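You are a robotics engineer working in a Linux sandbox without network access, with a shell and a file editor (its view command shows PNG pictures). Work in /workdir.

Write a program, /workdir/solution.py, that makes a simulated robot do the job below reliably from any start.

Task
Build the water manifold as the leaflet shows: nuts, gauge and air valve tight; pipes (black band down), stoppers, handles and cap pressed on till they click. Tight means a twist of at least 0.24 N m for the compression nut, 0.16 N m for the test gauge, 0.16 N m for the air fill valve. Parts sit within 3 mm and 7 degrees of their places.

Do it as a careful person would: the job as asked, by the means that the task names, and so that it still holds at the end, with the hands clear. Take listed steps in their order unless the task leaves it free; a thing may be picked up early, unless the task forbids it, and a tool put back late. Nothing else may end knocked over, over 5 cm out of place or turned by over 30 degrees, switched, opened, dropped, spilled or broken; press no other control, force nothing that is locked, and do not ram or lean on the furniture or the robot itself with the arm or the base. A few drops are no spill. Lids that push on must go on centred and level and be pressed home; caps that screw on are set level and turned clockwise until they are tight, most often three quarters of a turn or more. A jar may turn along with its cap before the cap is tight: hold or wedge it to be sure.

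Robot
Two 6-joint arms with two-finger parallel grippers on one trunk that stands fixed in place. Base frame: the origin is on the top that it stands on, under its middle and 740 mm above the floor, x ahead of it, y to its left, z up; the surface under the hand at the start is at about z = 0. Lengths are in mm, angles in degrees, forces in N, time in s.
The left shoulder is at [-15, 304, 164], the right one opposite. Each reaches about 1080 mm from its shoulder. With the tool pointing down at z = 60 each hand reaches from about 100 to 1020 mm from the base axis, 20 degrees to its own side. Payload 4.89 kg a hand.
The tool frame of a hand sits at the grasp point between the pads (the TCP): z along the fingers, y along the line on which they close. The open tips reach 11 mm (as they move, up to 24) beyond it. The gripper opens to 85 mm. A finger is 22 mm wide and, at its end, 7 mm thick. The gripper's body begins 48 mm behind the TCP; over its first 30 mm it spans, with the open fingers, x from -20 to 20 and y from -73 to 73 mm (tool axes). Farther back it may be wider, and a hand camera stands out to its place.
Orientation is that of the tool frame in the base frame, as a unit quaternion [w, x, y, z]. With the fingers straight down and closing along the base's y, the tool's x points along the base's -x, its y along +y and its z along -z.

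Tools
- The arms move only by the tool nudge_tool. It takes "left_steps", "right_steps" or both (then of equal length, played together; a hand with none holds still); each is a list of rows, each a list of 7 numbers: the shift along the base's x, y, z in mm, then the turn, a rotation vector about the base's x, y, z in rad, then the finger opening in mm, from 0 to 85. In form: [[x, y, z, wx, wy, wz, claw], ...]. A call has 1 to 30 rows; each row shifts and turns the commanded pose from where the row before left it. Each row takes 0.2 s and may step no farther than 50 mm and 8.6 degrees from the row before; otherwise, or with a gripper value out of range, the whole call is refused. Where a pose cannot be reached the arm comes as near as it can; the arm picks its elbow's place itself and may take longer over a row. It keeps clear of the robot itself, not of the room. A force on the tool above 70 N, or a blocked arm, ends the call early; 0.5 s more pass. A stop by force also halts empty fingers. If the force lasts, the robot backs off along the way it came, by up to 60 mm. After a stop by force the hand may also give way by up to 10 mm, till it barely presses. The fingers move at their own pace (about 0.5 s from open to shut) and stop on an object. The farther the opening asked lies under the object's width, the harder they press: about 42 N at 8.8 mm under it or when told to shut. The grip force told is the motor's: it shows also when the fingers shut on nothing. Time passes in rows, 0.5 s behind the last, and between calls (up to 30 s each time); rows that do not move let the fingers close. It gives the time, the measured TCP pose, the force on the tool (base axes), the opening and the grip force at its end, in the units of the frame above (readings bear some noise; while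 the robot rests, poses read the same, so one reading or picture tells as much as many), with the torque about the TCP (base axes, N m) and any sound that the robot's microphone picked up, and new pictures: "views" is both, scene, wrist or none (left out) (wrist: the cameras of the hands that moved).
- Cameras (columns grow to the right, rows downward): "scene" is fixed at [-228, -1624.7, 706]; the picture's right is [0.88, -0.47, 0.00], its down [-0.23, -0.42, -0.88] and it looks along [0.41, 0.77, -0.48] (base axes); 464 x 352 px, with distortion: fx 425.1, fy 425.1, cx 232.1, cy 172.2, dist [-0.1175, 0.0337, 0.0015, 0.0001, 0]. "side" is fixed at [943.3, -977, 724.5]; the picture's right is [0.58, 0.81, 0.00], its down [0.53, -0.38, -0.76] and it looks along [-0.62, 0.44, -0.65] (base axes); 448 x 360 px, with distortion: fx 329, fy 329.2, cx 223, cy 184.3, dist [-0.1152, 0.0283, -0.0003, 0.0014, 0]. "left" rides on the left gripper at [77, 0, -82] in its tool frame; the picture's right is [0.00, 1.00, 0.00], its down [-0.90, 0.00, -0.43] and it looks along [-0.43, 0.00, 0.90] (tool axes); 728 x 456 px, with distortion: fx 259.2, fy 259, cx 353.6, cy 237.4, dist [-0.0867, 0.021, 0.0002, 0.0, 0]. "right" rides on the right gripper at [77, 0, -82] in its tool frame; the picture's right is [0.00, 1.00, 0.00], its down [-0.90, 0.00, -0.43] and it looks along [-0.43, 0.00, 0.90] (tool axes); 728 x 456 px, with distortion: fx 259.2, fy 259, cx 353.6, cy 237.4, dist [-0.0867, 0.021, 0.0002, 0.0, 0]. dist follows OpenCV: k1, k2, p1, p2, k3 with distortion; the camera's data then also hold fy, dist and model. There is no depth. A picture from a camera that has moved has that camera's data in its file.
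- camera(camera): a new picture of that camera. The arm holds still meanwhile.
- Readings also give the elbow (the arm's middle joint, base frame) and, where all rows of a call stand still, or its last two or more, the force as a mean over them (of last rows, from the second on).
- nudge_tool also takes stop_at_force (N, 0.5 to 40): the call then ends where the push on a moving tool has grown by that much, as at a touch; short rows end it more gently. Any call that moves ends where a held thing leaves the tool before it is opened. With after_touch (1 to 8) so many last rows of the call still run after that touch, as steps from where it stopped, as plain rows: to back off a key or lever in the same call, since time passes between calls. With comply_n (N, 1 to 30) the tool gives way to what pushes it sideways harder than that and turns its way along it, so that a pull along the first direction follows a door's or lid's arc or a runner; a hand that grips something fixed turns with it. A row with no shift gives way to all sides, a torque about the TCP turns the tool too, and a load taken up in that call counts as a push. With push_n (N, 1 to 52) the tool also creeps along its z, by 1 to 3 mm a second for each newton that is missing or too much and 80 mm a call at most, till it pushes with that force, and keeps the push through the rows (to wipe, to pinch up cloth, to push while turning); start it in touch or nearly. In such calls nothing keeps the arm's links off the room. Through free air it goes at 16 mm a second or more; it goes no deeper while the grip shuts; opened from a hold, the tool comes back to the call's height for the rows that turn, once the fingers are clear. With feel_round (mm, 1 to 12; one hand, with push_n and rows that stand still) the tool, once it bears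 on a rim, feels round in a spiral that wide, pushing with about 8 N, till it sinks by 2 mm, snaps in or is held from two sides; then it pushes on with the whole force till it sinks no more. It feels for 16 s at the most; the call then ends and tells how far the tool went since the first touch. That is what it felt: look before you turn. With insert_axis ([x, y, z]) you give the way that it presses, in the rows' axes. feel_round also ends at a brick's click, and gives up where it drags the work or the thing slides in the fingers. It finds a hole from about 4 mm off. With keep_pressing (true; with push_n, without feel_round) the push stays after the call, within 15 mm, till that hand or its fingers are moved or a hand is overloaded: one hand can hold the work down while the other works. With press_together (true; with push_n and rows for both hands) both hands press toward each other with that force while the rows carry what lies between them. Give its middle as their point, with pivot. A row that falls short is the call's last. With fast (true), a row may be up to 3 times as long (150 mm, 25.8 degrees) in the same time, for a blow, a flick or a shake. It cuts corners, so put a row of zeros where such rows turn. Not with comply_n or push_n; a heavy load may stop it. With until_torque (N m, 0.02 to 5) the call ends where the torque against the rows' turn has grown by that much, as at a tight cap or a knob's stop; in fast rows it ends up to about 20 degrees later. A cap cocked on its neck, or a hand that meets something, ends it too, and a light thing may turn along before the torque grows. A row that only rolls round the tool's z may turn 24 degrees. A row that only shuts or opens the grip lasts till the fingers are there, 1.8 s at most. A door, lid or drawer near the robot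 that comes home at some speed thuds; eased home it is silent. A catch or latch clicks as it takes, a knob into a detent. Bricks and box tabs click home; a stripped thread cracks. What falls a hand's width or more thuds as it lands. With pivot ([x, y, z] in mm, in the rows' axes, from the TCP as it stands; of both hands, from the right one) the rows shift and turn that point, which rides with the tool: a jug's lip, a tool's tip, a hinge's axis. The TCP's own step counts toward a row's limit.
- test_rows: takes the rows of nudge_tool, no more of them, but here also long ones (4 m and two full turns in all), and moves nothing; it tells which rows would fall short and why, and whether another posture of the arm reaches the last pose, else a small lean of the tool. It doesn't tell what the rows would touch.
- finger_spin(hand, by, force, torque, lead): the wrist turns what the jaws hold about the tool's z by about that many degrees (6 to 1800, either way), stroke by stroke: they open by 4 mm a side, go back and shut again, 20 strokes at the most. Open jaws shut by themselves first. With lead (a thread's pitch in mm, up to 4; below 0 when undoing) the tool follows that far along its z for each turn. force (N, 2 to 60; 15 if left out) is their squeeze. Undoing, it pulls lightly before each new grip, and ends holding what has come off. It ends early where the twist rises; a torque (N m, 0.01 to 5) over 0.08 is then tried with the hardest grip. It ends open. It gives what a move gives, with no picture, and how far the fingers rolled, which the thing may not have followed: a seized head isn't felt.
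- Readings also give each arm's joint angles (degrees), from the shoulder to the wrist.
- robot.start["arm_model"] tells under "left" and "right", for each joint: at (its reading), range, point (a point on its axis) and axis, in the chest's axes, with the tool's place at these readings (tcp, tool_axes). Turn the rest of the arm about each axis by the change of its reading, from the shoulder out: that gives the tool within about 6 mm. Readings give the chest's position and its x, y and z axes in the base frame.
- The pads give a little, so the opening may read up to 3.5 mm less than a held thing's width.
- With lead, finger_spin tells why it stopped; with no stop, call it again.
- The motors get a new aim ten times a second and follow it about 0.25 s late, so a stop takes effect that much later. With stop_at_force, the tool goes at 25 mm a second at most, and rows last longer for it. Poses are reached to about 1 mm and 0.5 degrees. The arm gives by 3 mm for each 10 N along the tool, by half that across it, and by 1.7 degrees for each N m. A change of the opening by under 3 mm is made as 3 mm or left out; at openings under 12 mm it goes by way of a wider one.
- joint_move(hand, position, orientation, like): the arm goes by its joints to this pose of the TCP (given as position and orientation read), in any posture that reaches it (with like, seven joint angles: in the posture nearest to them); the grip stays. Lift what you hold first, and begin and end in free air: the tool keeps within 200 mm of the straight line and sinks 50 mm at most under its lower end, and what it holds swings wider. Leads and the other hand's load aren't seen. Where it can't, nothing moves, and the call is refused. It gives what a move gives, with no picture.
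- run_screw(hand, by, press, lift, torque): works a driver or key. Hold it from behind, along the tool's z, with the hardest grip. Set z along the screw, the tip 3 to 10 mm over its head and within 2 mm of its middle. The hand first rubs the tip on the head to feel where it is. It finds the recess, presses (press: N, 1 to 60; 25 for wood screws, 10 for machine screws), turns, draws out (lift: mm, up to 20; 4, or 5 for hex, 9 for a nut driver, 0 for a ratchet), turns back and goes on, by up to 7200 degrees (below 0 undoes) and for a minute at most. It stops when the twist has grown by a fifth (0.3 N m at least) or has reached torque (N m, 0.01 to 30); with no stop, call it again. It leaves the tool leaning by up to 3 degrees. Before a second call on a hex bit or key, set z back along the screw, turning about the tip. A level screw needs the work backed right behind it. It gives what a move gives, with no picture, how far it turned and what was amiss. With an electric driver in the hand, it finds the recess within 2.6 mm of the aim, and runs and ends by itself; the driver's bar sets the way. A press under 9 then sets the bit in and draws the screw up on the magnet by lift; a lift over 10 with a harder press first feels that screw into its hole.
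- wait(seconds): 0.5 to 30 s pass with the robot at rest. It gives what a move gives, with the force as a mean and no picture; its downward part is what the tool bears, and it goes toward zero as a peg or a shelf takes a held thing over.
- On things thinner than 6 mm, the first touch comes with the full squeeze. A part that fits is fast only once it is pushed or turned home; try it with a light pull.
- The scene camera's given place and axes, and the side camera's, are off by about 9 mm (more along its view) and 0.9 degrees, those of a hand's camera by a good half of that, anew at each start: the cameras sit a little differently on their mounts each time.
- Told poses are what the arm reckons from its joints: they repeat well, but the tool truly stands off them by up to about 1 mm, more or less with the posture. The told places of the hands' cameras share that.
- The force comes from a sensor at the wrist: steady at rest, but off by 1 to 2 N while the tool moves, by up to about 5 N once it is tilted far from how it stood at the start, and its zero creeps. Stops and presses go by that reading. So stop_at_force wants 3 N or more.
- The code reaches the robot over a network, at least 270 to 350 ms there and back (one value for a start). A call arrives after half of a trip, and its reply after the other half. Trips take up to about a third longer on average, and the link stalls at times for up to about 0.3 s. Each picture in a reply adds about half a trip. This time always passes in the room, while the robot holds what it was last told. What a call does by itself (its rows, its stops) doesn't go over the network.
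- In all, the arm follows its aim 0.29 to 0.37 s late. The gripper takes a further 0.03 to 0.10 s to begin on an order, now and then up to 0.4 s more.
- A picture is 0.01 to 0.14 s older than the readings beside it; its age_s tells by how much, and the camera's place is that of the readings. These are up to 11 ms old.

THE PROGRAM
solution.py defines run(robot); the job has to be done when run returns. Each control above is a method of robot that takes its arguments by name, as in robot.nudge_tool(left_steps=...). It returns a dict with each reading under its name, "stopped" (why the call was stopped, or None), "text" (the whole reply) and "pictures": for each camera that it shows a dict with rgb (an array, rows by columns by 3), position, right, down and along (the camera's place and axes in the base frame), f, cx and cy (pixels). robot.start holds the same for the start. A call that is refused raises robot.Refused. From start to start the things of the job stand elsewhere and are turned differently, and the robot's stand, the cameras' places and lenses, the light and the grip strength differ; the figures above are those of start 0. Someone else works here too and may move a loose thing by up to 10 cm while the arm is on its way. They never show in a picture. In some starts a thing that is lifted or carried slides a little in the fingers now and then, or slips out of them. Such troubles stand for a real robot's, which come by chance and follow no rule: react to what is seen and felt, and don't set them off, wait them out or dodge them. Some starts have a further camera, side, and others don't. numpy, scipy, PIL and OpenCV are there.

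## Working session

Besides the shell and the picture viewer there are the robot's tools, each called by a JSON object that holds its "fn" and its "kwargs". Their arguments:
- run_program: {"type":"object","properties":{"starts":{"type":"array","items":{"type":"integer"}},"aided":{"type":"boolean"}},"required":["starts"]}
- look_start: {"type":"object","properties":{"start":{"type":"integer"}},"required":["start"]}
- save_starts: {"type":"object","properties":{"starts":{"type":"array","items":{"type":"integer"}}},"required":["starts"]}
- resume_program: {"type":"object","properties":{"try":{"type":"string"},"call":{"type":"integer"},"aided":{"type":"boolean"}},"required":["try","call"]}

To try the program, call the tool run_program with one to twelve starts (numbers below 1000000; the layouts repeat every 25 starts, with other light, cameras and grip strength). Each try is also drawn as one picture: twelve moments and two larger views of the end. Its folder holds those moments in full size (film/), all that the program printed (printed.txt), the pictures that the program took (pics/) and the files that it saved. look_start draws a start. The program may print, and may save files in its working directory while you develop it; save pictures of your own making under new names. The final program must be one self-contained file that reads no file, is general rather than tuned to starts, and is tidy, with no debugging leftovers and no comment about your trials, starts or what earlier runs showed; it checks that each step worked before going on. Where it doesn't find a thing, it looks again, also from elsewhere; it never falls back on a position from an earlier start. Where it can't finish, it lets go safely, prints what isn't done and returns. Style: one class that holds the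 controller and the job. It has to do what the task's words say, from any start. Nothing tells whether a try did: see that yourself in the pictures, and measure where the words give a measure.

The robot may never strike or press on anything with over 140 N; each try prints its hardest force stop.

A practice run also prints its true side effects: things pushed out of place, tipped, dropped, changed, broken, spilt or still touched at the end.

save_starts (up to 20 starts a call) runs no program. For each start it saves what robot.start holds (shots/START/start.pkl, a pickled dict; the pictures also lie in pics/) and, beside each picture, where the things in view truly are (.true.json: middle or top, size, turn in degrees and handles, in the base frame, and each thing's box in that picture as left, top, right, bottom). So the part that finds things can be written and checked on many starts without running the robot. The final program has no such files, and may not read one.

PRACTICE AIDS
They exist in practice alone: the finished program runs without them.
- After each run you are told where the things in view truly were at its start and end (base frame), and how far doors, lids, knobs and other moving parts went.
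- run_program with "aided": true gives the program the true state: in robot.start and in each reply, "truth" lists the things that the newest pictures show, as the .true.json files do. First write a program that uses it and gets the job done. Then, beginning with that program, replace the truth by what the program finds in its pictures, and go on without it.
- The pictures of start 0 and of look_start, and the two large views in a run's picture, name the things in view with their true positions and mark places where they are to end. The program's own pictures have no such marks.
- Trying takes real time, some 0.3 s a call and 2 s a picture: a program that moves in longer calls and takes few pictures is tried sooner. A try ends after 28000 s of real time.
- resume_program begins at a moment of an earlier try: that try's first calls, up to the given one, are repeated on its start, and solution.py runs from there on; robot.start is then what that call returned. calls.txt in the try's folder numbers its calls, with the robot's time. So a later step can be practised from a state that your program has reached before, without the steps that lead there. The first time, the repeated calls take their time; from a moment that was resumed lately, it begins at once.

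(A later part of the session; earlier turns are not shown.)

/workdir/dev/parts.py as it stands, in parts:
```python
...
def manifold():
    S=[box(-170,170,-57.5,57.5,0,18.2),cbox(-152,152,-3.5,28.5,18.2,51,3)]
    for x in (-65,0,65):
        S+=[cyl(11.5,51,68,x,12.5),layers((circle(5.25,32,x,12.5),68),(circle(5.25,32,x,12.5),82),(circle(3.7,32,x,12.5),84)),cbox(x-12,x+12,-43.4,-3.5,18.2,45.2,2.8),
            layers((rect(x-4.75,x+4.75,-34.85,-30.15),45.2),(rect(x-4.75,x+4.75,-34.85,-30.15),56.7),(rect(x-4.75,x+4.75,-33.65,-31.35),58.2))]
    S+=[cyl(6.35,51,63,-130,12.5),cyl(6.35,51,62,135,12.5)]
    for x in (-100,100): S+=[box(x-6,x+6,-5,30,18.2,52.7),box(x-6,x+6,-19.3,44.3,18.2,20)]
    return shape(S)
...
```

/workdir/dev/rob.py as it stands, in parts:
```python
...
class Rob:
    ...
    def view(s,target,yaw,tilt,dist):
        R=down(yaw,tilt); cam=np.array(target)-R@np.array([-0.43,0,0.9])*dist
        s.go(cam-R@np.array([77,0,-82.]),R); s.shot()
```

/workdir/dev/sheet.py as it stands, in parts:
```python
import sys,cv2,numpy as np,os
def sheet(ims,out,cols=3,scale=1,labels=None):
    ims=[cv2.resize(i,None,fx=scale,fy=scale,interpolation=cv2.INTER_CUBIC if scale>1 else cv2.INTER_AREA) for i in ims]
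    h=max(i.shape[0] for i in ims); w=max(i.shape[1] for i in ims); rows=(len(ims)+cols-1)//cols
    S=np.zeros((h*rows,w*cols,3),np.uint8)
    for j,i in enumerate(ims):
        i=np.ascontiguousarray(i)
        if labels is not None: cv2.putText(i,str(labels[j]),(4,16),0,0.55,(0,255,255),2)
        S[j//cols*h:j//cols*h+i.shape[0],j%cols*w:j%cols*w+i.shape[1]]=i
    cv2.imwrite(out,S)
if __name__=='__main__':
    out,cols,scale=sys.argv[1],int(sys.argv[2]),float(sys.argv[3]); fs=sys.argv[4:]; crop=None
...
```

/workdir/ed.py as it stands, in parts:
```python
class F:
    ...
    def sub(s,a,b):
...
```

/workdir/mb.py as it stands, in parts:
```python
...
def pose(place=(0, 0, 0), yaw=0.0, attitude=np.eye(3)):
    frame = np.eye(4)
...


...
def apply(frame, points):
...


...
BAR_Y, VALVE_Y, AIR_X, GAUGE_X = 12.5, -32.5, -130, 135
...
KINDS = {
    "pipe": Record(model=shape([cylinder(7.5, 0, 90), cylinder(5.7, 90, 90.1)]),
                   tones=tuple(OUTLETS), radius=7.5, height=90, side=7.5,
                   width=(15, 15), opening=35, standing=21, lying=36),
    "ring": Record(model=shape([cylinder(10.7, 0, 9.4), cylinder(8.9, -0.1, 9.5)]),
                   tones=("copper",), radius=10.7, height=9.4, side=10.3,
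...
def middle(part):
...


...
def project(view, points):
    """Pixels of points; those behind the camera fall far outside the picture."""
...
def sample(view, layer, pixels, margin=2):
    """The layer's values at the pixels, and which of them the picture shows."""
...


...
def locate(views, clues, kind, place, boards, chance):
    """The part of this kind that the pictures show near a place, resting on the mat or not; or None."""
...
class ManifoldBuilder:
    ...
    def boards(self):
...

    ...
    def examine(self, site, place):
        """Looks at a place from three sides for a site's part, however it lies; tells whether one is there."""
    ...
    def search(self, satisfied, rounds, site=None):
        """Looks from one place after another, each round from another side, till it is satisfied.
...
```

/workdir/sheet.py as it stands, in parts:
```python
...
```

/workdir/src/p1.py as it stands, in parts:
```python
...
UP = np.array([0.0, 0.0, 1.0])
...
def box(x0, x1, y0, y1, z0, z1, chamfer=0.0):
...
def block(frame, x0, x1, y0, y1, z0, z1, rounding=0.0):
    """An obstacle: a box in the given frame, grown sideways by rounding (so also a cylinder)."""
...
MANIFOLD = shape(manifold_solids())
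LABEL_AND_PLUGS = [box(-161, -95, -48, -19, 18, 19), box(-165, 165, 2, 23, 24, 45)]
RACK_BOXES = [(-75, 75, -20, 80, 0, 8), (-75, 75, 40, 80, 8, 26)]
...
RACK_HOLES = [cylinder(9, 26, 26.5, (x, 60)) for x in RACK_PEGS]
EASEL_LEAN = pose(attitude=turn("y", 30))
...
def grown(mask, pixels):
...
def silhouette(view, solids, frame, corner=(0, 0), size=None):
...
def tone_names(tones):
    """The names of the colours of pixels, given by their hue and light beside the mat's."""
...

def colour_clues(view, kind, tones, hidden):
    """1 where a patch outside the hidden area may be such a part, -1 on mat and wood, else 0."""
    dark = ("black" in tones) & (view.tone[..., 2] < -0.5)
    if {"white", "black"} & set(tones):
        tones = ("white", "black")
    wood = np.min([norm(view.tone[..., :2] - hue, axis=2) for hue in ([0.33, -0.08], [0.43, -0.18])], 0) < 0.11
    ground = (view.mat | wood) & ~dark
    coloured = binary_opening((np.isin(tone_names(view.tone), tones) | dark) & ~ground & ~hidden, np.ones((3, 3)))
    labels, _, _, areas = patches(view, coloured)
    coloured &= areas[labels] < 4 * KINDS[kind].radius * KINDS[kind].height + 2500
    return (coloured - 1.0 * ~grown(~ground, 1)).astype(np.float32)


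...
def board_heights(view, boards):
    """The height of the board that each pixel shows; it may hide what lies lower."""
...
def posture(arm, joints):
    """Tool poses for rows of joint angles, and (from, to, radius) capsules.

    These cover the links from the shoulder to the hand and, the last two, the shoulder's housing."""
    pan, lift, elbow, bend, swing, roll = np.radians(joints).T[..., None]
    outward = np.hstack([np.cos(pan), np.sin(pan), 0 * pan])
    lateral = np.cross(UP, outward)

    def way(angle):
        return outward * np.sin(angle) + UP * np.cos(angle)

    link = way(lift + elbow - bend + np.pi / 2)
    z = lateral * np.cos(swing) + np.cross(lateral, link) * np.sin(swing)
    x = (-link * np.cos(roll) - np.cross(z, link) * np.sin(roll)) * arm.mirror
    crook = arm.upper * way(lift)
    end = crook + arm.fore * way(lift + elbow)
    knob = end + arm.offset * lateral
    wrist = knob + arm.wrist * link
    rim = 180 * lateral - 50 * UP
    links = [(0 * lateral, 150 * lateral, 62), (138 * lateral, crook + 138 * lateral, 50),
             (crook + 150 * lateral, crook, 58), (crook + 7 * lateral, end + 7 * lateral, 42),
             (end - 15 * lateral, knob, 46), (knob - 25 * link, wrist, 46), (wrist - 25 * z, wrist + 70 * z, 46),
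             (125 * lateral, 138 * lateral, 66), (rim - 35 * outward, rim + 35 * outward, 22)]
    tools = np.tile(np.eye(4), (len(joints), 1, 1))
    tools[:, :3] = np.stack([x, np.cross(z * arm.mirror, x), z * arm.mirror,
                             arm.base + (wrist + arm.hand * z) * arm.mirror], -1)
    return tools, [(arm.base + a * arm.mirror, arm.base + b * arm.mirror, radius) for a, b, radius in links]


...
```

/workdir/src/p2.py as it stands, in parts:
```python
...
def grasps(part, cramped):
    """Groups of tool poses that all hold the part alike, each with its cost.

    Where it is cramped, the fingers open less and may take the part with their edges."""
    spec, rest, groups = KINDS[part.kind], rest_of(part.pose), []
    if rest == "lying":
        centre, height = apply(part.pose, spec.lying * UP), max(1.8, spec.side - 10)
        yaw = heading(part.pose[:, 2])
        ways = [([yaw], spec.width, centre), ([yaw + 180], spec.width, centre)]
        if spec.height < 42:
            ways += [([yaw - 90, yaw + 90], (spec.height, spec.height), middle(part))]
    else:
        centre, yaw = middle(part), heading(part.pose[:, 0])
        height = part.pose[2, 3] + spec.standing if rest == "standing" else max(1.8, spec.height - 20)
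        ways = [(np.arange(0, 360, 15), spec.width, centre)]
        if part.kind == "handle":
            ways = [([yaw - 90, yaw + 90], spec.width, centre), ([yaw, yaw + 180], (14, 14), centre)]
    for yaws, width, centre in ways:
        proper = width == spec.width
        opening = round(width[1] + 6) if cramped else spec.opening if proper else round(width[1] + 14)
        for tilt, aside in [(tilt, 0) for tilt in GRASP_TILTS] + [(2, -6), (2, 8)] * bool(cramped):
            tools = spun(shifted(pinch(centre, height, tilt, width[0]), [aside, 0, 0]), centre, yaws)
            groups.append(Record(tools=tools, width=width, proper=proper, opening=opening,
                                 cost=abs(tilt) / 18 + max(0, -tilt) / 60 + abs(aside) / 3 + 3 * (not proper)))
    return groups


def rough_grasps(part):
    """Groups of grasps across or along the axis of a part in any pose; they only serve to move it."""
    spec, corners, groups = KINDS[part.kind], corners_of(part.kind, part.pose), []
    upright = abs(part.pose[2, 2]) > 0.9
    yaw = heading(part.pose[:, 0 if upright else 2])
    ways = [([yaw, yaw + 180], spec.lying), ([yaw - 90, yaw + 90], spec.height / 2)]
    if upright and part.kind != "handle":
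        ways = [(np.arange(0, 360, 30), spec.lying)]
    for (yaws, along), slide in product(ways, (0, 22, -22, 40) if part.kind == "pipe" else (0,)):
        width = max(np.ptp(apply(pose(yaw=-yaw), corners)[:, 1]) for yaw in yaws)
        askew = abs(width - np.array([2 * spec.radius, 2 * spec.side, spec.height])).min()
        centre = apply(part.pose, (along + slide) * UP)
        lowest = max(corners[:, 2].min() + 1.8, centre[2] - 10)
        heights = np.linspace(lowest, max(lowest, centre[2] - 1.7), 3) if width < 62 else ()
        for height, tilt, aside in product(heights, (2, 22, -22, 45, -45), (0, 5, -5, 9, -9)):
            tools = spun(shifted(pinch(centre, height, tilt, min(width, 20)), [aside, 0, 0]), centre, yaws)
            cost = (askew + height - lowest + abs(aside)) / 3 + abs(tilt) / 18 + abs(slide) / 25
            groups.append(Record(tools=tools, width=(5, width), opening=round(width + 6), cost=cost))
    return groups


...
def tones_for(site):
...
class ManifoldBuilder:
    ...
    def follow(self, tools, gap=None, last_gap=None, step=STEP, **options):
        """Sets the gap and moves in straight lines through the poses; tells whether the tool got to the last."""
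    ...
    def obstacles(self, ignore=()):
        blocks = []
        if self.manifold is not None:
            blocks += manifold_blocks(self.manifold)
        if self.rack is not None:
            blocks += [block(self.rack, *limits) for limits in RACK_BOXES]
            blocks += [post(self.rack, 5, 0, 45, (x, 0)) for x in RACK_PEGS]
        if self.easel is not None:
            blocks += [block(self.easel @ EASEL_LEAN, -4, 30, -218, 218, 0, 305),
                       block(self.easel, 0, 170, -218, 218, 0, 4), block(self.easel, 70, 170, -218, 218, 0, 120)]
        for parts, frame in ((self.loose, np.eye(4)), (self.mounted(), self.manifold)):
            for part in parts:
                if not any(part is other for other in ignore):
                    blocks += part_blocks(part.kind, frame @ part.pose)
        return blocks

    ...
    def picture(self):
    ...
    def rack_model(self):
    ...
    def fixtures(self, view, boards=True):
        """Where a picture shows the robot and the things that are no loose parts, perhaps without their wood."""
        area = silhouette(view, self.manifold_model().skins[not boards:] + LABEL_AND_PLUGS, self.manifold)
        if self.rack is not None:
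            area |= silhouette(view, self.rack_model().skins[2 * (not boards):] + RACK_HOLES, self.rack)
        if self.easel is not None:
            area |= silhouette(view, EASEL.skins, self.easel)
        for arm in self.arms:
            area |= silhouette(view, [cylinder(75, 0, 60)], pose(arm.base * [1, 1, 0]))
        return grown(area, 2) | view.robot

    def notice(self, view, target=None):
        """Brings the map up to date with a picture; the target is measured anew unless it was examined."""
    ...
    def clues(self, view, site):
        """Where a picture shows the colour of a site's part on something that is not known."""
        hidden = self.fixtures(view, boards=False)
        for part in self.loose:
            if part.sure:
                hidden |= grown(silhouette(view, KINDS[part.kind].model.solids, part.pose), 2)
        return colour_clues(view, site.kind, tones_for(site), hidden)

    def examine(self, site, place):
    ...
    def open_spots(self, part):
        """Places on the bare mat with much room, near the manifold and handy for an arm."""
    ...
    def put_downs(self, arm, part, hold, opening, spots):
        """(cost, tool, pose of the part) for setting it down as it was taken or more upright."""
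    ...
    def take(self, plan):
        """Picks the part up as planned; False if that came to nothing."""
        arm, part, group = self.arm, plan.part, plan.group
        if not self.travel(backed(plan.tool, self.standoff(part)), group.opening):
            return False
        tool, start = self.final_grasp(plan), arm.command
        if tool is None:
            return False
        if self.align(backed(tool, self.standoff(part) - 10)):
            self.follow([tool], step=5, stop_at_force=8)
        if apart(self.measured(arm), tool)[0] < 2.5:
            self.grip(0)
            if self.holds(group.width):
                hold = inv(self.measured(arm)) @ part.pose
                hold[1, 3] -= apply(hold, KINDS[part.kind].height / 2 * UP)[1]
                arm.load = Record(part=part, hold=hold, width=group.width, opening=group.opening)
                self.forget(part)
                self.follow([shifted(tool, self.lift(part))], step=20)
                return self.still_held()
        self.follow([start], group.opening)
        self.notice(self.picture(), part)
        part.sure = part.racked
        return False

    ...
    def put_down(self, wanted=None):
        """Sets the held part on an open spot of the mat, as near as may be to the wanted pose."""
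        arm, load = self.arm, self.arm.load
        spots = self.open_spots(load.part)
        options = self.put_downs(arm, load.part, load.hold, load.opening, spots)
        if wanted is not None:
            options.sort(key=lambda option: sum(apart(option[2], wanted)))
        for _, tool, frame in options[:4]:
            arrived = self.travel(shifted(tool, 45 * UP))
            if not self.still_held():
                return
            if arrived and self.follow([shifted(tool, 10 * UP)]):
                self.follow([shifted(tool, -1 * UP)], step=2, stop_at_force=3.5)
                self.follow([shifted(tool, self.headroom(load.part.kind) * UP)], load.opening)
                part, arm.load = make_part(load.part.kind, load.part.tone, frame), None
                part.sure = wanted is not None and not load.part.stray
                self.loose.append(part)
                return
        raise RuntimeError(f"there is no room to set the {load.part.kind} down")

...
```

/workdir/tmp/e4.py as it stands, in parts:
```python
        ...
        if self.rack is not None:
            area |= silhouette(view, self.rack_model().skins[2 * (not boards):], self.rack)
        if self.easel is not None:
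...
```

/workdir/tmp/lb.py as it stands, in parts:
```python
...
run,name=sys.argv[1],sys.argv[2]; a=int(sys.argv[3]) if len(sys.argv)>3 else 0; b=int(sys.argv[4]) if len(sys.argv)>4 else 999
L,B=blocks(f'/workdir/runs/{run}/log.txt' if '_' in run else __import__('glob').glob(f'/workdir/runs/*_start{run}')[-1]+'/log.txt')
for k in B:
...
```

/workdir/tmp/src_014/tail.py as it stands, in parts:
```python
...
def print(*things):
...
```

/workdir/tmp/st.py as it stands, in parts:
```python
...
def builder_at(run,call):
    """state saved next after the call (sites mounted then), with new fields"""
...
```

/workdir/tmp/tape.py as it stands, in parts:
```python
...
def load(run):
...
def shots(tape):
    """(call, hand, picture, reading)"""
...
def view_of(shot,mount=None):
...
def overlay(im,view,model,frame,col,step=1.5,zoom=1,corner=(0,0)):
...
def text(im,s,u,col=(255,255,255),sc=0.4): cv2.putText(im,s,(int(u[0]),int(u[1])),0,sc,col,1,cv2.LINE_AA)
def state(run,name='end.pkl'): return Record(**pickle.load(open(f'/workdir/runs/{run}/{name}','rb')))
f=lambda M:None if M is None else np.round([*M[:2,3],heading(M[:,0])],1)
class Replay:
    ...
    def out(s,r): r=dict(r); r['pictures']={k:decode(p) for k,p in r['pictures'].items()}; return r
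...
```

```bash
cd /workdir/tmp; export OMP_NUM_THREADS=1; python3 lb.py 012_start212 "red handle" | grep -v "picture$" | grep -v " g85 " | cut -c1-190 | tail -19; cat > b4.py <<'E'
from tape import *
import mb
from st import builder_at
run='014_start262'; S=state(run); T=load(run)
c=apply(S.manifold,[-65,VALVE_Y,60]); print(c)
ims=[]
for s in shots(T):
    if s[0]>=878 and norm(np.array(s[2]['position'])-c)<330:
        v=view_of(s,[a for a in S.arms if a.name==s[1]][0].mount)
        p=project(v,c)
        if not sample(v,v.mat,p,30)[1]: continue
        d=norm(v.eye[:3,3]-c); h=int(259/d*36); x0,y0=np.clip(p.astype(int)-h,0,[728-2*h,456-2*h])
        im=cv2.resize(v.bgr[y0:y0+2*h,x0:x0+2*h],(230,230),interpolation=cv2.INTER_CUBIC)
        if s[0]>918: overlay(im,v,KINDS['handle'].model,S.manifold@pose([-65,VALVE_Y,50.5]),(255,255,0),2,115/h,(x0,y0))
        text(im,f'{s[0]} {d:.0f}',(2,12)); ims.append((d if s[0]>921 else 0,s[0],im))
ims=[i[2] for i in sorted(ims,key=lambda i:i[:2])][:15]; ims+=[ims[0]*0]*(-len(ims)%5)
cv2.imwrite('a.png',np.vstack([np.hstack(ims[i:i+5]) for i in range(0,len(ims),5)]))
E
python3 b4.py
```

```text
  #580 t1392 r 23r g0 [176.7 -76.7 128.0] y1 t-35 42.0 F [0.5 -0.3 -0.5] Tz 0.0
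 manifold [226.8 -140.7 0.0 y-89.5] 
  #582 t1394 r 1r g0 [176.7 -77.3 89.4] y1 t-35 42.0 F [0.2 -0.2 -0.5] Tz 0.01
  #583 t1395 r 1r g0 [176.3 -75.4 89.3] y1 t-35 42.0 F [-0.3 -0.1 -0.6] Tz 0.0
< bring = [176.7 -76.0 83.3 y-179.4]
  #584 t1414 r 1r g0 push=50 feel=3 [175.6 -79.4 76.6] y1 t-36 42.0 F [1.0 5.1 6.7] Tz 0.02
< lead_home = True
  #585 t1417 r 1r g49 [175.5 -79.1 76.9] y1 t-36 48.8 F [-0.2 0.1 -0.8] Tz -0.05
  #586 t1418 r 2r g49 [176.3 -78.9 125.0] y0 t-35 48.8 F [-0.1 0.0 -0.8] Tz -0.05
< insert = True
> press_home(red handle)
  #587 t1420 r 2r g0 [192.5 -75.4 148.4] y1 t-20 0.0 F [-0.2 0.3 -0.4] Tz -0.06
 manifold [226.1 -143.0 0.0 y-89.0] 
  #589 t1422 r 1r g0 [191.4 -78.1 113.7] y1 t-20 0.0 F [-0.3 0.1 -0.1] Tz -0.02
  #590 t1425 r 9r g0 saf=5 [191.6 -78.0 92.4] y1 t-20 0.0 F [-0.9 0.1 1.0] Tz 0.0 STOP stopped in row 9 (right hand): the force on the tool changed by as much as was asked; th
  #591 t1428 r 8r g0 push=52 [191.4 -77.9 90.9] y1 t-21 0.0 F [-4.4 -12.6 51.1] Tz -0.06 HEARD snap
  #592 t1429 r 2r g0 [191.2 -78.4 128.6] y1 t-20 0.0 F [-0.4 0.5 -1.4] Tz -0.05
< press_home = True
Done: red handle.
[191.78776538 -75.62777321  60.        ]
```

View /workdir/tmp/a.png

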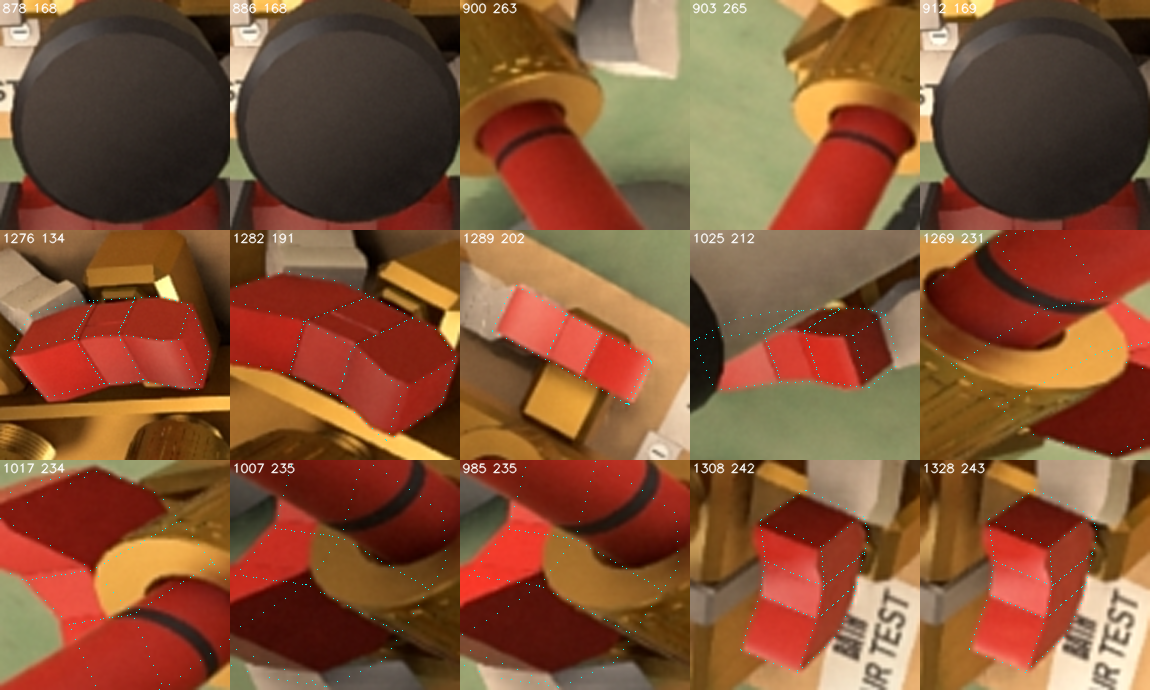

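```bash
cd /workdir/tmp; export OMP_NUM_THREADS=1; python3 lb.py 250 "blue ring" | grep -v "picture$" | grep -v " g85 " | cut -c1-150 | grep -v "^< examine = False" | head -60 | tr '\n' ';' | cut -c1-2500; echo; echo; python3 lb.py 271 "white nut" | grep -v "picture$" | grep -v " g85 " | cut -c1-150 | grep -v "^< examine = False"| tr '\n' ';' | cut -c1-2500; echo; python3 lb.py 271 "red nut" | grep -v "picture$" | grep -v " g85 " | cut -c1-150 | grep -v "^< examine = False"| tr '\n' ';' | cut -c1-2500; echo; python3 lb.py 271 "blue nut" | grep -v "picture$" | grep -v " g85 " | cut -c1-150 | grep -v "^< examine = False"| tr '\n' ';' | cut -c1-1500
```

```text
< best_plan = plan right direct=True cost=1.9 w=(20 21.5) copper ring standing [ 107.1 -963.7] dir 0 r534 s1.24 tool [107.1 -963.7 26.9] y-210 t2;  #121 t275 r 13r g34 [105.3 -962.5 86.6] y-210 t1 33.9 F [0.2 0.7 -0.3] Tz 0.01; measured copper ring standing [ 107.1 -965.2] dir -3 r183 s1.35;  #123 t277 r 1r g34 [105.7 -964.1 77.0] y-210 t1 33.9 F [-0.4 0.3 0.0] Tz 0.0;  #124 t280 r 11r g34 saf=8 [107.4 -965.2 27.9] y-210 t1 33.9 F [-0.3 0.3 -0.1] Tz 0.01;  #125 t282 r 1r g0 [107.2 -965.2 27.7] y-210 t2 20.6 F [-0.2 0.1 0.2] Tz 0.0;  #126 t283 r 2r g0 [107.1 -965.2 52.8] y-210 t2 20.6 F [-0.5 0.2 -0.5] Tz -0.01;DROP copper ring in row 8 of 10;  #127 t286 r 10r g34 [289.9 -654.6 231.1] y-150 t2 33.2 F [-0.5 0.3 -0.2] Tz 0.01 HEARD thud;  #128 t287 r 1r g0 [289.9 -654.8 231.1] y-150 t2 0.0 F [-0.1 0.0 -0.2] Tz 0.01;< bring = None;< insert = False;> examine(blue ring [ 349. -349.  12.]);> examine(blue ring [ 413. -336.  12.]);> examine(blue ring [ 418. -287.  12.]);> examine(blue ring [ 423. -236.  12.]);> examine(blue ring [ 155. -706.  12.]);> examine(blue ring [ -15. -1080.  12.]);> examine(blue ring [ 343. -302.  12.]);>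 examine(blue ring [ 346. -260.  12.]);< search = False;> examine(blue ring [ 413. -337.  12.]);> examine(blue ring [ 368. -347.  12.]);> examine(blue ring [ -14. -1078.  12.]);> examine(blue ring [ 156. -699.  12.]);> examine(blue ring [ 423. -238.  12.]);> examine(blue ring [ 419. -285.  12.]);> examine(blue ring [ -65. -1330.  12.]);> examine(blue ring [ -120. -1355.  12.]);> examine(blue ring [  32. -1270.  12.]);> examine(blue ring [ -48. -1265.  12.]);> examine(blue ring [  -2. -1235.  12.]);> examine(blue ring [ -114. -1036.  12.]);> examine(blue ring [-124. -990.  12.]);> examine(blue ring [ 345. -244.  12.]);< search = False;SKIP blue ring no blue ring is to be found;


< best_plan = plan right direct=True cost=0.8 w=(31.3 34) brass nut standing [ 60.7 -131.4] dir -0 r345 s1.32 tool [60.7 -131.5 30.3] y90 t2;  #154 t350 r 12r g47 [60.4 -129.3 90.1] y-270 t2 47.2 F [0.4 0.5 0.4] Tz 0.01; measured copper nut standing [ 60. -131.5] dir -1 r187 s1.39;  #156 t352 r 1r g47 [59.6 -130.0 80.3] y-270 t2 47.2 F [-0.3 0.3 0.6] Tz 0.01;  #157 t355 r 11r g47 saf=8 [59.7 -132.5 30.4] y-270 t2 47.2 F [0.1 0.6 0.9] Tz 0.0;  #158 t356 r 1r g0 [59.6 -132.5 30.4] y-270 t2 31.5 F [0.4 0.2 0.5] Tz 0.01;  #159 t358 r 2r g0 [59.8 -132.2 55.4] y-270 t2 31.5 F [0.1 0.4 -0.7] Tz -0.01;DROP copper nut in row 5 of 9;  #160 t360 r 7r g46 [180.6 -48.9 205.7] y59 t2 45.5 F [0.2 0.1 0.4] Tz 0.0 HEARD thud;  #161 t362 r 1r g0 [180.4 -48.6 205.9] y59 t2 0.0 F [0.4 0.1 0.8] Tz 0.0;< bring = None;< insert = False;> examine(white nut [121. -91. 12.]);> examine(white nut [260. 127. 12.]);> examine(white nut [320. 250. 12.]);> examine(white nut [ 84. -74. 12.]);> examine(white nut [244. 171. 12.]);> examine(white nut [322. 199. 12.]);> examine(white nut [323. 115. 12.]);> examine(white nut [ 260. -144.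  12.]);< search = False;< best_plan = plan right direct=True cost=1.1 w=(31.3 34) brass nut standing [ 421.7 -452.2] dir -1 r391 s1.38 tool [421.6 -452.3 30.3] y30 t2;  #238 t572 r 5r g47 [423.9 -450.8 89.6] y30 t2 47.2 F [-0.1 0.7 0.1] Tz 0.02; measured brass nut standing [ 421.1 -452.2] dir 1 r186 s1.35;  #240 t574 r 1r g47 [422.7 -450.9 80.2] y30 t2 47.2 F [0.4 1.1 0.5] Tz 0.02;  #241 t577 r 11r g47 saf=8 [422.1 -452.0 30.7] y30 t2 47.2 F [-0.1 0.8 0.2] Tz 0.01;  #242 t579 r 1r g0 [422.0 -452.1 30.7] y30 t2 33.2 F [0.3 0.2 0.5] Tz 0.01;  #243 t581 r 2r g0 [421.0 -452.5 55.4] y30 t2 33.2 F [-0.4 1.2 -1.7] Tz 0.01;  #244 t584 r 12r g0 [253.6 -21.1 233.5] y43 t2 33.2 F [1.1 0.5 -0.8] Tz 0.01; manifold [253.3 -34.1 0.0 y-1.6] ;  #246 t586 r 1r g0 [253.7 -21.3 198.3] y43 t2 33.2 F [0.0 0.7 -0.5] Tz 0.02;  #247 t588 r 1r g0 [255.0 -20.9 199.4] y43 t2 33.2 F [0.2 0.6 -1.0] Tz 0.01;< bring = [254.3 -21.0 188.7 y-136.6];  #248 t591 r 11r g0 saf=4 [254.8 -20.7 178.5] y43 t2 33.2 F [0.3 0.5 -0.3] Tz 0.02;  #249 t593 r 8r g0 saf=4 [254.7 -20.6 169.9] y43 t2 33.2 F [-0.6 0.9 0.0] Tz 0.01 STOP stopped in row 7 (right hand): the force on the tool changed b;  #250 t602 r 1r g0 push=8 feel=3 [253.8 -19.8 110.1] y43 t2 33.2 F [2.1 -0.9 0.0] Tz 0.01 STOP stopped in row 1 (right hand): it sank and bears again;< lead_home = True;  #251 t604 r 4r g41 [253.8 -21.9 234.1] y43 t2 41.

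< best_plan = plan right direct=True cost=4.0 w=(31.3 34) brass nut standing [ 192.9 -347. ] dir -1 r247 s1.30 tool [196.6 -343.2 31.9] y45 t35;  #252 t608 r 9r g47 [220.8 -318.9 81.0] y45 t35 47.2 F [1.1 -0.6 -1.2] Tz -0.08; measured brass nut standing [ 192.4 -347.1] dir -1 r191 s1.37;  #254 t610 r 1r g47 [215.6 -323.3 73.1] y45 t35 47.2 F [0.5 -0.9 -1.4] Tz -0.06;  #255 t612 r 1r g47 [216.3 -322.7 73.1] y45 t35 47.2 F [0.8 -0.6 -1.5] Tz -0.06;  #256 t614 r 10r g47 saf=8 [197.2 -343.2 31.9] y45 t35 47.2 F [0.7 -0.7 -0.3] Tz -0.05;  #257 t617 r 1r g0 [197.2 -343.2 31.9] y45 t35 31.2 F [0.8 -0.9 -0.4] Tz -0.05;  #258 t618 r 2r g0 [196.9 -343.1 56.6] y45 t35 31.2 F [0.7 -0.9 -1.7] Tz -0.08;DROP brass nut in row 5 of 9;  #259 t620 r 7r g46 [235.9 -83.5 202.7] y-268 t35 46.5 F [0.9 1.3 -1.2] Tz -0.07 HEARD thud;  #260 t622 r 1r g0 [236.0 -83.5 202.8] y-268 t35 0.0 F [0.8 1.1 -0.9] Tz -0.06;< bring = None;< insert = False;> examine(red nut [ 345. -112.  12.]);< examine = True; examined brass nut standing [ 344.2 -112.6] dir -87 r100 s1.04 EX;> examine(red nut [ 211. -144.  12.]);> examine(red nut [114. -87. 12.]);> examine(red nut [260. 129. 12.]);> examine(red nut [-162. -282.  12.]);> examine(red nut [322. 200. 12.]);> examine(red nut [321. 251. 12.]);< search = False;< best_plan = plan right direct=True cost=4.0 w=(31.3 34) brass nut standing [ 344.2 -112.6] dir -87 r100 s1.04 EX tool [344.2 -112.7 30.3] y90 t2;  #335 t830 r 15r g47 [344.0 -110.6 91.4] y-270 t2 46.8 F [-0.5 0.9 -0.3] Tz 0.02; measured brass nut standing [ 343.9 -112.9] dir -86 r100 s1.04 EX;  #337 t832 r 1r g47 [343.5 -111.7 80.8] y-270 t2 46.8 F [-0.2 0.2 0.1] Tz 0.02;  #338 t833 r 1r g47 [344.1 -110.5 80.9] y90 t2 46.8 F [-0.3 0.1 0.1] Tz 0.02;  #339 t836 r 11r g47 saf=8 [344.8 -113.0 30.9] y90 t2 46.8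 F [-0.8 0.9 -0.2] Tz 0.03;  #340 t838 r 1r g0 [344.6 -113.0 31.1] y90 t2 34.0 F [-0.6 0.5 0.3] Tz 0.02;  #341 t839 r 2r g0 [344.4 -113.1 56.2] y90 t2 34.0 F [0.6 0.6 -1.0] Tz 0.0;  #342 t843 r 11r g0 [188.8 -19.4 235.3] y-227 t2 34.0 F [-0.1 1.2 -0.8] Tz -0.01; manifold [253.3 -34.0 0.0 y-1.6] ;  #344 t845 r 1r g0 [188.9 -20.5 199.1] y-226 t2 34.0 F [-0.2 1.2 -0.6] Tz 0.02;  #345 t846 r 1r g0 [188.9 -19.5 198.8] y-227 t2 34.0 F [-0.3 0.4 -0.9] Tz 0.01;< bring = [188.7 -19.8 189.1 y-46.6];  #346 t849 r 11r g0 saf=4 [188.9 -19.4 177.8] y-227 t2 34.0 F [-0.2 0.7 -0.2] Tz 0.01;  #347 t852 r 8r g0 saf=4 [188.9 -19.4 163.7] y-227 t2 34.0 F [-0.4 1.1 -0.4] Tz 0.01;  #348 t855 r 11r g0 saf=8 [189.0

  #350 t864 r 30r g41 [226.1 -169.0 254.6] y-104 t0 40.8 F [-0.3 1.0 -0.7] Tz 0.01;> examine(blue nut [ 211. -143.  12.]);> examine(blue nut [114. -88. 12.]);> examine(blue nut [253. 126. 12.]);> examine(blue nut [322. 198. 12.]);< search = False;SKIP blue nut no blue nut is to be found;
```

```bash
cd /workdir/tmp; export OMP_NUM_THREADS=1; cat > b5.py <<'E'
from tape import *
import mb,re
from st import builder_at
def exams(run,pat):
    L=open(f'/workdir/runs/{run}/log.txt').read().split('\n'); out=[]
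    for i,l in enumerate(L):
        if l.startswith('> examine('+pat):
            ks=[]
            for m in L[i+1:]:
                if m.startswith('< examine'): break
                if m.endswith('picture'): ks.append(int(re.search(r'#(\d+)',m).group(1)))
            out.append((np.array(l[l.index('[')+1:l.index(']')].split(),float),ks))
    return out
rows=[]
for run,pat,name,c in (('014_start250','blue ring [ 155','blue ring',[157,-705,10]),('014_start271','white nut [121','white nut',[122,-80,31]),('014_start271','red nut [114','red nut',[122,-80,31])):
    place,ks=exams(run,pat)[0]; b=builder_at(run,ks[0]); site=[s for s in b.sites if s.name==name][0]
    S={s[0]:s for s in shots(load(run))}; views=[view_of(S[k],[a for a in b.arms if a.name==S[k][1]][0].mount) for k in ks]
    b.loose=[p for p in b.loose if p.kind!=site.kind]
    clues=[b.clues(v,site) for v in views]; c=np.array(c,float)
    part=locate(views,clues,site.kind,place,b.boards(),b.chance); print(run,ks,part and (middle(part).round(1),part.pose[:3,2].round(2),part.score))
    row=[]
    for v,cl in zip(views,clues):
        h=int(259/norm(v.eye[:3,3]-c)*35); x0,y0=np.clip(project(v,c).astype(int)-h,0,[728-2*h,456-2*h])
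        row+=[cv2.resize(v.bgr[y0:y0+2*h,x0:x0+2*h],(200,200),interpolation=cv2.INTER_CUBIC),np.dstack([cv2.resize(((cl[y0:y0+2*h,x0:x0+2*h]+1)*110).astype(np.uint8),(200,200),interpolation=0)]*3)]
    row+=[row[0]*0]*(6-len(row)); rows.append(np.hstack(row))
cv2.imwrite('a.png',np.vstack(rows))
E
python3 b5.py
```

```text
Traceback (most recent call last):
  File "/workdir/tmp/b5.py", line 16, in <module>
    place,ks=exams(run,pat)[0]; b=builder_at(run,ks[0]); site=[s for s in b.sites if s.name==name][0]
             ~~~~~~~~~~~~~~^^^
IndexError: list index out of range
```

View /workdir/tmp/a.png

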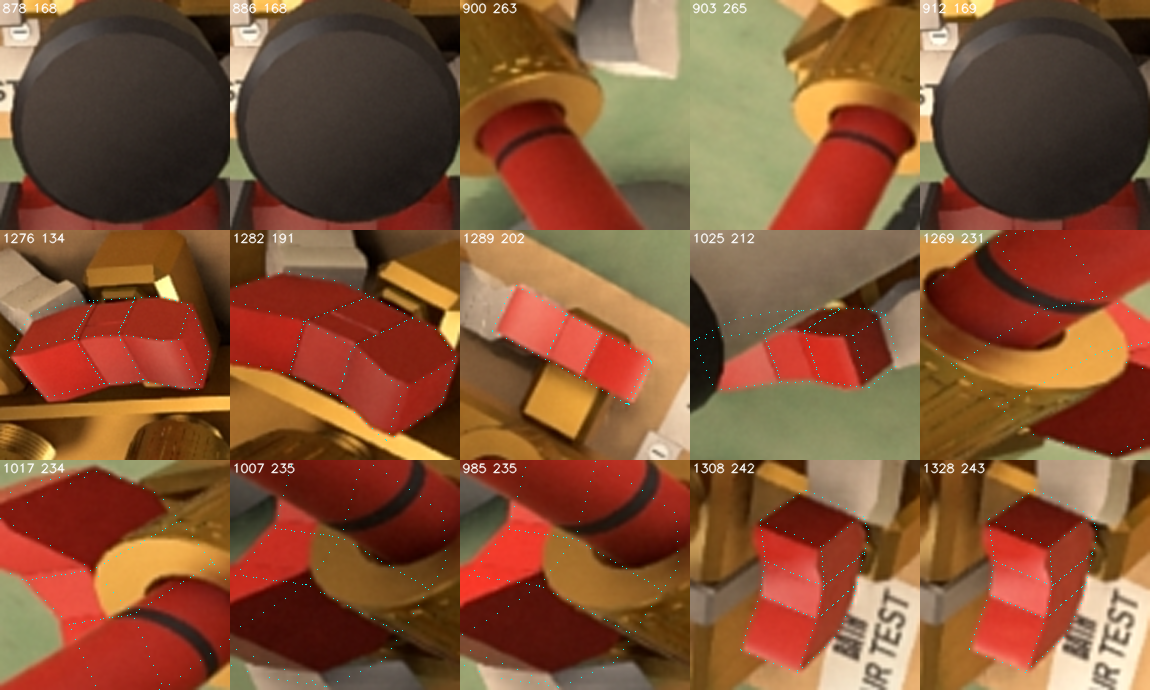

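```bash
cd /workdir/tmp; export OMP_NUM_THREADS=1; sed -i "s/if l.startswith('> examine('+pat):/if re.sub(r'\\\\[ +','[',l).startswith('> examine('+pat):/; s/blue ring \[ 155/blue ring [155/" b5.py; sed -i "s/l\[l.index('\[')+1:l.index('\]')\].split()/l[l.index('[')+1:l.index(']')].split()/" b5.py; grep -n "re.sub" b5.py; python3 b5.py
```

```text
7:        if re.sub(r'\[ +','[',l).startswith('> examine('+pat):Traceback (most recent call last):
  File "/workdir/tmp/b5.py", line 16, in <module>
    place,ks=exams(run,pat)[0]; b=builder_at(run,ks[0]); site=[s for s in b.sites if s.name==name][0]
             ~~~~~~~~~~~~~~^^^
IndexError: list index out of range
```

```bash
cd /workdir/tmp; export OMP_NUM_THREADS=1; grep -n "examine(blue ring" ../runs/014_start250/log.txt | head -6; sed -i "s/if re.sub(r'\\\\\[ +','\[',l).startswith('> examine('+pat):/if re.sub(r',? \\\\[ *',' [',l).startswith('> examine('+pat):/" b5.py; sed -n 7p b5.py; python3 b5.py
```

```text
329:> examine(blue ring, [ 349. -349.   12.])
338:> examine(blue ring, [ 413. -336.   12.])
351:> examine(blue ring, [ 418. -287.   12.])
360:> examine(blue ring, [ 423. -236.   12.])
373:> examine(blue ring, [ 155. -706.   12.])
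388:> examine(blue ring, [  -15. -1080.    12.])
        if re.sub(r',? \[ *',' [',l).startswith('> examine('+pat):
014_start250 [166, 169, 171] None
014_start271 [165, 167, 169] None
014_start271 [278, 280, 282] None
```

View /workdir/tmp/a.png

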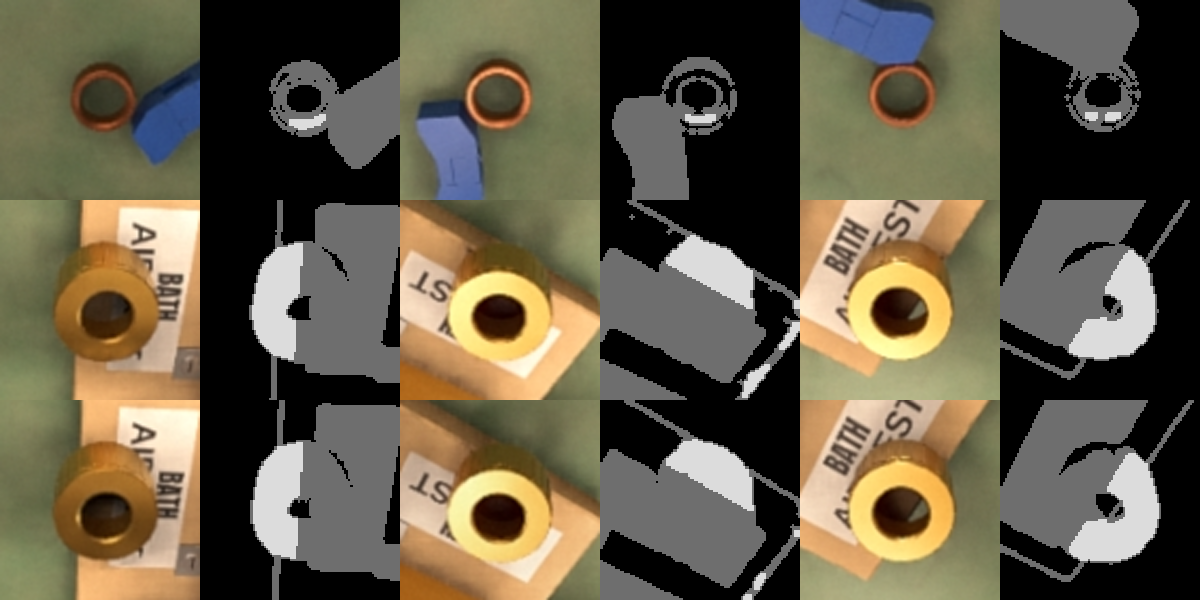

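```bash
cd /workdir; cat > tmp/e10.py <<'E'
from ed import F
with F('p1.py') as f:
    f.sub('LABEL_AND_PLUGS = [box(-161, -95, -48, -19, 18, 19), box(-165, 165, 2, 23, 24, 45)]',
          'LABEL, END_PLUGS = [box(-161, -95, -48, -19, 18, 19)], [box(-165, 165, 2, 23, 24, 45)]')
    f.sub('def colour_clues(view, kind, tones, hidden):','def colour_clues(view, kind, tones, hidden, boards):')
    f.sub('''    ground = (view.mat | wood) & ~dark
    coloured = binary_opening((np.isin(tone_names(view.tone), tones) | dark) & ~ground & ~hidden, np.ones((3, 3)))
''','''    ground = (view.mat | wood & grown(board_heights(view, boards) > 0, 4)) & ~dark
    coloured = (np.isin(tone_names(view.tone), tones) | dark) & ~ground
    if kind == "ring":
        coloured = binary_fill_holes(coloured)
    coloured = binary_opening(coloured & ~hidden, np.ones((3, 3)))
''')
    f.sub('return (coloured - 1.0 * ~grown(~ground, 1)).astype(np.float32)','return (coloured - 1.0 * ~grown(coloured | ~ground, 1)).astype(np.float32)')
    f.sub('(crook + 7 * lateral, end + 7 * lateral, 42)','(crook, end, 57)')
with F('p2.py') as f:
    f.sub('+ LABEL_AND_PLUGS, self.manifold)','+ END_PLUGS, self.manifold)')
    f.sub('self.rack_model().skins[2 * (not boards):] + RACK_HOLES, self.rack)','self.rack_model().skins[2 * (not boards):], self.rack)')
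    f.sub('''        hidden = self.fixtures(view, boards=False)
''','''        hidden = self.fixtures(view, boards=False)
        if {"white", "black"} & set(tones_for(site)):
            hidden |= grown(silhouette(view, LABEL, self.manifold), 2)
        if self.rack is not None:
            hidden |= grown(silhouette(view, RACK_HOLES, self.rack), 2)
''')
    f.sub('tones_for(site), hidden)','tones_for(site), hidden, self.boards())')
    f.sub('max(1.8, spec.height - 20)','np.clip(spec.height - 20, 1.8, 7)')
    f.sub('width=(5, width), opening=round(width + 6)','width=(5, width + 3), opening=round(width + 7)')
    f.sub('block(self.easel @ EASEL_LEAN, -4, 30, -218, 218, 0, 305)','block(self.easel @ EASEL_LEAN, -8, 30, -220, 220, 0, 308)')
    f.sub('''        self.follow([start], group.opening)
        self.notice(self.picture(), part)
''','''        self.follow([start], group.opening)
        arm.shunned.append(tool)
        self.notice(self.picture(), part)
''')
    f.sub('''        spots = self.open_spots(load.part)
        options = self.put_downs(arm, load.part, load.hold, load.opening, spots)
        if wanted is not None:
''','''        spots = self.open_spots(load.part)
        if wanted is not None:
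            spots.append(apply(wanted, KINDS[load.part.kind].height / 2 * UP) * [1, 1, 0])
        options = self.put_downs(arm, load.part, load.hold, load.opening, spots)
        if wanted is not None:
''')
E
python3 -c "exec(open('tmp/e10.py').read())" && ./mk.sh full; cd tmp; export OMP_NUM_THREADS=1; python3 b5.py; cat dry.py fake.py
```

```text
built full
014_start250 [166, 169, 171] (array([ 157.9, -704.5,    4.7]), array([0., 0., 1.]), np.float64(1.1549254060645346))
014_start271 [165, 167, 169] (array([122.2, -79.5,  30.7]), array([ 0.  , -0.01,  1.  ]), np.float64(1.062003668100406))
014_start271 [278, 280, 282] (array([120.2, -78.7,  33.6]), array([-0.23,  0.1 , -0.97]), np.float64(0.772256098919119))
from tape import *
import solution as S, traceback, io
from fake import Fake
class Dry(S.ManifoldBuilder):
    def picture(self): self.robot.robot.r['clock']+=0.6; return None
    def notice(self,*a): pass
    def measure(self,part): self.picture(); return True
    def see_manifold(self): self.picture(); return True
    def calibrate(self): self.arm.calibrated=True; self.robot.robot.r['clock']+=25; self.travel(pose([330,0,330],0,down(0)),85)
    def holds(self,w): return True
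    def search(self,sat,r,site=None):
        if not sat(): S.print('SEARCH')
        return sat()
    def examine(self,site,place): S.print('EXAMINE'); return True
    def lead_home(self,site,feel):
        self.sink(site.seat,5,8); self.robot.robot.r['clock']+=4; self.clicks+=site.kind not in THREADS; return True
    def swing(self,site,angle,rate,gap,torque,feed=0.0):
        r=super().swing(site,angle,rate,gap,torque,feed)
        if site.turned+r>1150: self.reading['stopped']='torque grew'
        return r
    def play(self,rows,**o):
        self.robot.robot.r['stopped']=None; return super().play(rows,**o)
def dry(n,verbose=False):
    st=pickle.load(open(f'/workdir/tmp/st{n}.pkl','rb')); fk=Fake(n); S.LOG=open(f'/workdir/tmp/dry{n}.txt','w',buffering=1)
    b=Dry(S.Spy(fk)); rd=b.reading; vars(b).update({k:v for k,v in st.items() if k in vars(b)}); b.sites=S.job_sites()
    for arm in b.arms:
        x,y,z,w=Rotation.from_matrix(arm.command[:3,:3]).as_quat(); fk.r[arm.name+'_position']=arm.command[:3,3].tolist(); fk.r[arm.name+'_orientation']=[w,x,y,z]
    for p in b.loose:
        for k,v in dict(sure=True,examined=False,stray=False).items(): vars(p).setdefault(k,v)
    b.reading=fk.r; t0=time.process_time(); out=[]
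    for site in b.sites:
        c=fk.r['clock']
        try: b.complete(site); ok=''
        except RuntimeError as e: ok=' FAIL('+str(e)+')'; b.arm.load=None
        out.append(f"{site.kind[:2]}{b.arm.name[0].upper() if b.arm.name=='left' else ''}{fk.r['clock']-c:.0f}{'!' if b.cramped else ''}{ok}")
    t=open(f'/workdir/tmp/dry{n}.txt').read()
    print(n,f"clock {fk.r['clock']:.0f} cpu {time.process_time()-t0:.0f} staged {t.count('> put_down')} parks {t.count('> park')}",' '.join(out),flush=True)
if __name__=='__main__':
    for n in sys.argv[1:]: dry(int(n))
import sys,pickle,time; sys.path[:0]=['/workdir']
import numpy as np
from scipy.spatial.transform import Rotation
class Fake:
    replay=True
    class Refused(Exception): pass
    def __init__(s,n,start=None):
        s.start=start or pickle.load(open(f'/workdir/shots/{n}/start.pkl','rb')); s.r={k:v for k,v in s.start.items() if k not in('pictures','arm_model')}; s.r['clock']=0
        s.width=None
    def nudge_tool(s,left_steps=None,right_steps=None,pivot=None,**o):
        h='left' if left_steps else 'right'; rows=np.array(left_steps or right_steps)
        assert 1<=len(rows)<=30
        p=np.array(s.r[h+'_position'],float); w,x,y,z=s.r[h+'_orientation']; R=Rotation.from_quat([x,y,z,w])
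        c=None if pivot is None else p+pivot
        for row in rows:
            d=Rotation.from_rotvec(row[3:6]); q=p
            if c is None: p=p+row[:3]
            else: p=c+d.apply(p-c)+row[:3]; c=c+row[:3]
            roll=np.linalg.norm(np.cross(row[3:6],R.as_matrix()[:,2]))<2e-3
            assert np.linalg.norm(p-q)<=50 and np.degrees(np.linalg.norm(row[3:6]))<=(24 if roll else 8.6),(row,p-q)
            R=d*R
        x,y,z,w=R.as_quat(); s.r=dict(s.r); s.r[h+'_position']=p.round(1).tolist(); s.r[h+'_orientation']=np.round([w,x,y,z],3).tolist()
        s.r[h+'_finger_gap']=rows[-1][6] if s.width is None else max(s.width,rows[-1][6]); s.r['stopped']=None; s.r['text']=''; s.r['clock']+=0.9+0.2*len(rows)
        return s.r
    def camera(s,camera):
        s.r['clock']+=0.4
        return {'pictures':{camera:s.start['pictures'][camera]}}
if __name__=='__main__':
    import solution
    b=solution.ManifoldBuilder(solution.Spy(Fake(int(sys.argv[1]))))
    b.survey()
```

```bash
cd /workdir/tmp; export OMP_NUM_THREADS=1; (python3 st.py 0 1 2 3 4 5 6 > s1.txt 2>&1 &  python3 st.py 7 8 9 10 11 12 > s2.txt 2>&1; wait); cat s1.txt s2.txt | cut -c1-220
```

```text
0 229 blue pipe [ 262. -609.   27.] [142, 282, 343] hits 111111111 false 010000000 (array([ 261.1, -608.5,   26.9]), array([-0.19, -0.98, -0.01]), np.float64(1.16), 'stray', np.False_) 1.3s
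1 231 white handle [215. -20.   7.] [188, 309, 315] hits 111111100111 false 100000001010 (array([215.5, -20.1,   7. ]), array([1.  , 0.08, 0.  ]), np.float64(0.94), 'lying', False) 1.1s
2 235 white nut [ 390. -331.   16.] [331, 347, 406] hits 1111111 false 1250220 (array([ 389.8, -330.1,   15.7]), array([0.19, 0.98, 0.  ]), np.float64(0.99), 'lying', np.False_) 1.4s
3 235 white stopper [440. 182.  19.] [324, 363, 399] hits 1111111 false 0021311 (array([439.6, 183. ,  18. ]), array([-0.62,  0.79,  0.04]), np.float64(1.05), 'stray', False) 1.4s
4 235 red handle [355.  -9.  21.] [292, 331, 343] hits 111110111 false 000000000 (array([354.8,  -8.5,  19.5]), array([ 0.29, -0.89, -0.36]), np.float64(1.04), 'stray', False) 0.6s
5 236 red pipe [370.  -8.  29.] [282, 311, 331] hits 111111111111111 false 000000000000000 (array([370.7,  -8.3,  26.8]), array([-1.  ,  0.08, -0.03]), np.float64(1.17), 'stray', np.True_) 1.1s
6 238 white stopper [451.  34.  13.] [261, 333, 334] hits 1111001 false 4222215 (array([450.4,  33.9,  12.4]), array([0.57, 0.09, 0.82]), np.float64(0.82), 'stray', False) 1.3s
7 239 white pipe [360. -14.  65.] [221, 246, 285] hits 111111010000 false 000000101000 (array([359.4, -14.9,  67. ]), array([ 0.01,  0.02, -1.  ]), np.float64(0.77), 'stray', np.True_) 1.4s
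8 239 blue pipe [450. 121.   7.] [336, 373, 386] hits 11111 false 00000 (array([450.5, 120.3,   7.5]), array([0.47, 0.89, 0.  ]), np.float64(1.21), 'lying', np.False_) 1.1s
9 240 white pipe [151. -95.   7.] [290, 336, 355] hits 111111111 false 010010000 (array([150.4, -94.6,   7.5]), array([ 0.98, -0.19,  0.  ]), np.float64(1.22), 'lying', np.True_) 1.1s
10 240 white stopper [ 243. -173.   34.] [312, 329, 379] hits 111110 false 337140 (array([ 243.2, -173. ,   33. ]), array([-0.02, -0.02, -1.  ]), np.float64(1.02), 'stray', False) 1.1s
11 229 red pipe [ 195. -444.    7.] [327, 340, 346] hits 111111111 false 000000000 (array([ 194.6, -444. ,    7.5]), array([-0.76,  0.65,  0.  ]), np.float64(1.24), 'lying', np.True_) 1.1s
12 236 valve [349. 119.  15.] [322, 339, 360] hits 1111111111 false 3111021122 (array([364. , 110. ,  11.7]), array([0.63, 0.78, 0.  ]), np.float64(1.03), 'lying', False) 1.5s
```

```bash
cd /workdir/tmp; export OMP_NUM_THREADS=1; cat dryA.txt dryB.txt 2>/dev/null | cut -c1-200 | head -3; (python3 dry.py 0 1 2 3 4 5 6 7 8 9 10 11 12 > dA.out 2>&1 & python3 dry.py 13 14 15 16 17 18 19 20 21 22 23 24 > dB.out 2>&1; wait); cat dA.out dB.out
```

```text
0 clock 1190 cpu 325 staged 7 parks 0 pi24 pi23 pi24 ri23 ri24 ri25 nu193 nu143 nu129 st26 st42 st43 ha57 ha48! ha45 va165 ca29 ga125
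1 clock 1155 cpu 29 staged 6 parks 0 pi24 pi23 pi23 ri24 ri24 ri25 nu193 nu129 nu132 st57 st45 st43 ha40 ha50 ha25 va150 ca19 ga129
2 clock 1104 cpu 80 staged 4 parks 0 pi23 pi23 pi25 ri24 ri24 ri24 nu193 nu129 nu145 st24 st24 st24 ha42 ha49 ha59 va129 ca20 ga124
Still running in the background as job /tmp/bash_jobs.1000/21af738d73b3 (pid 9577).
```

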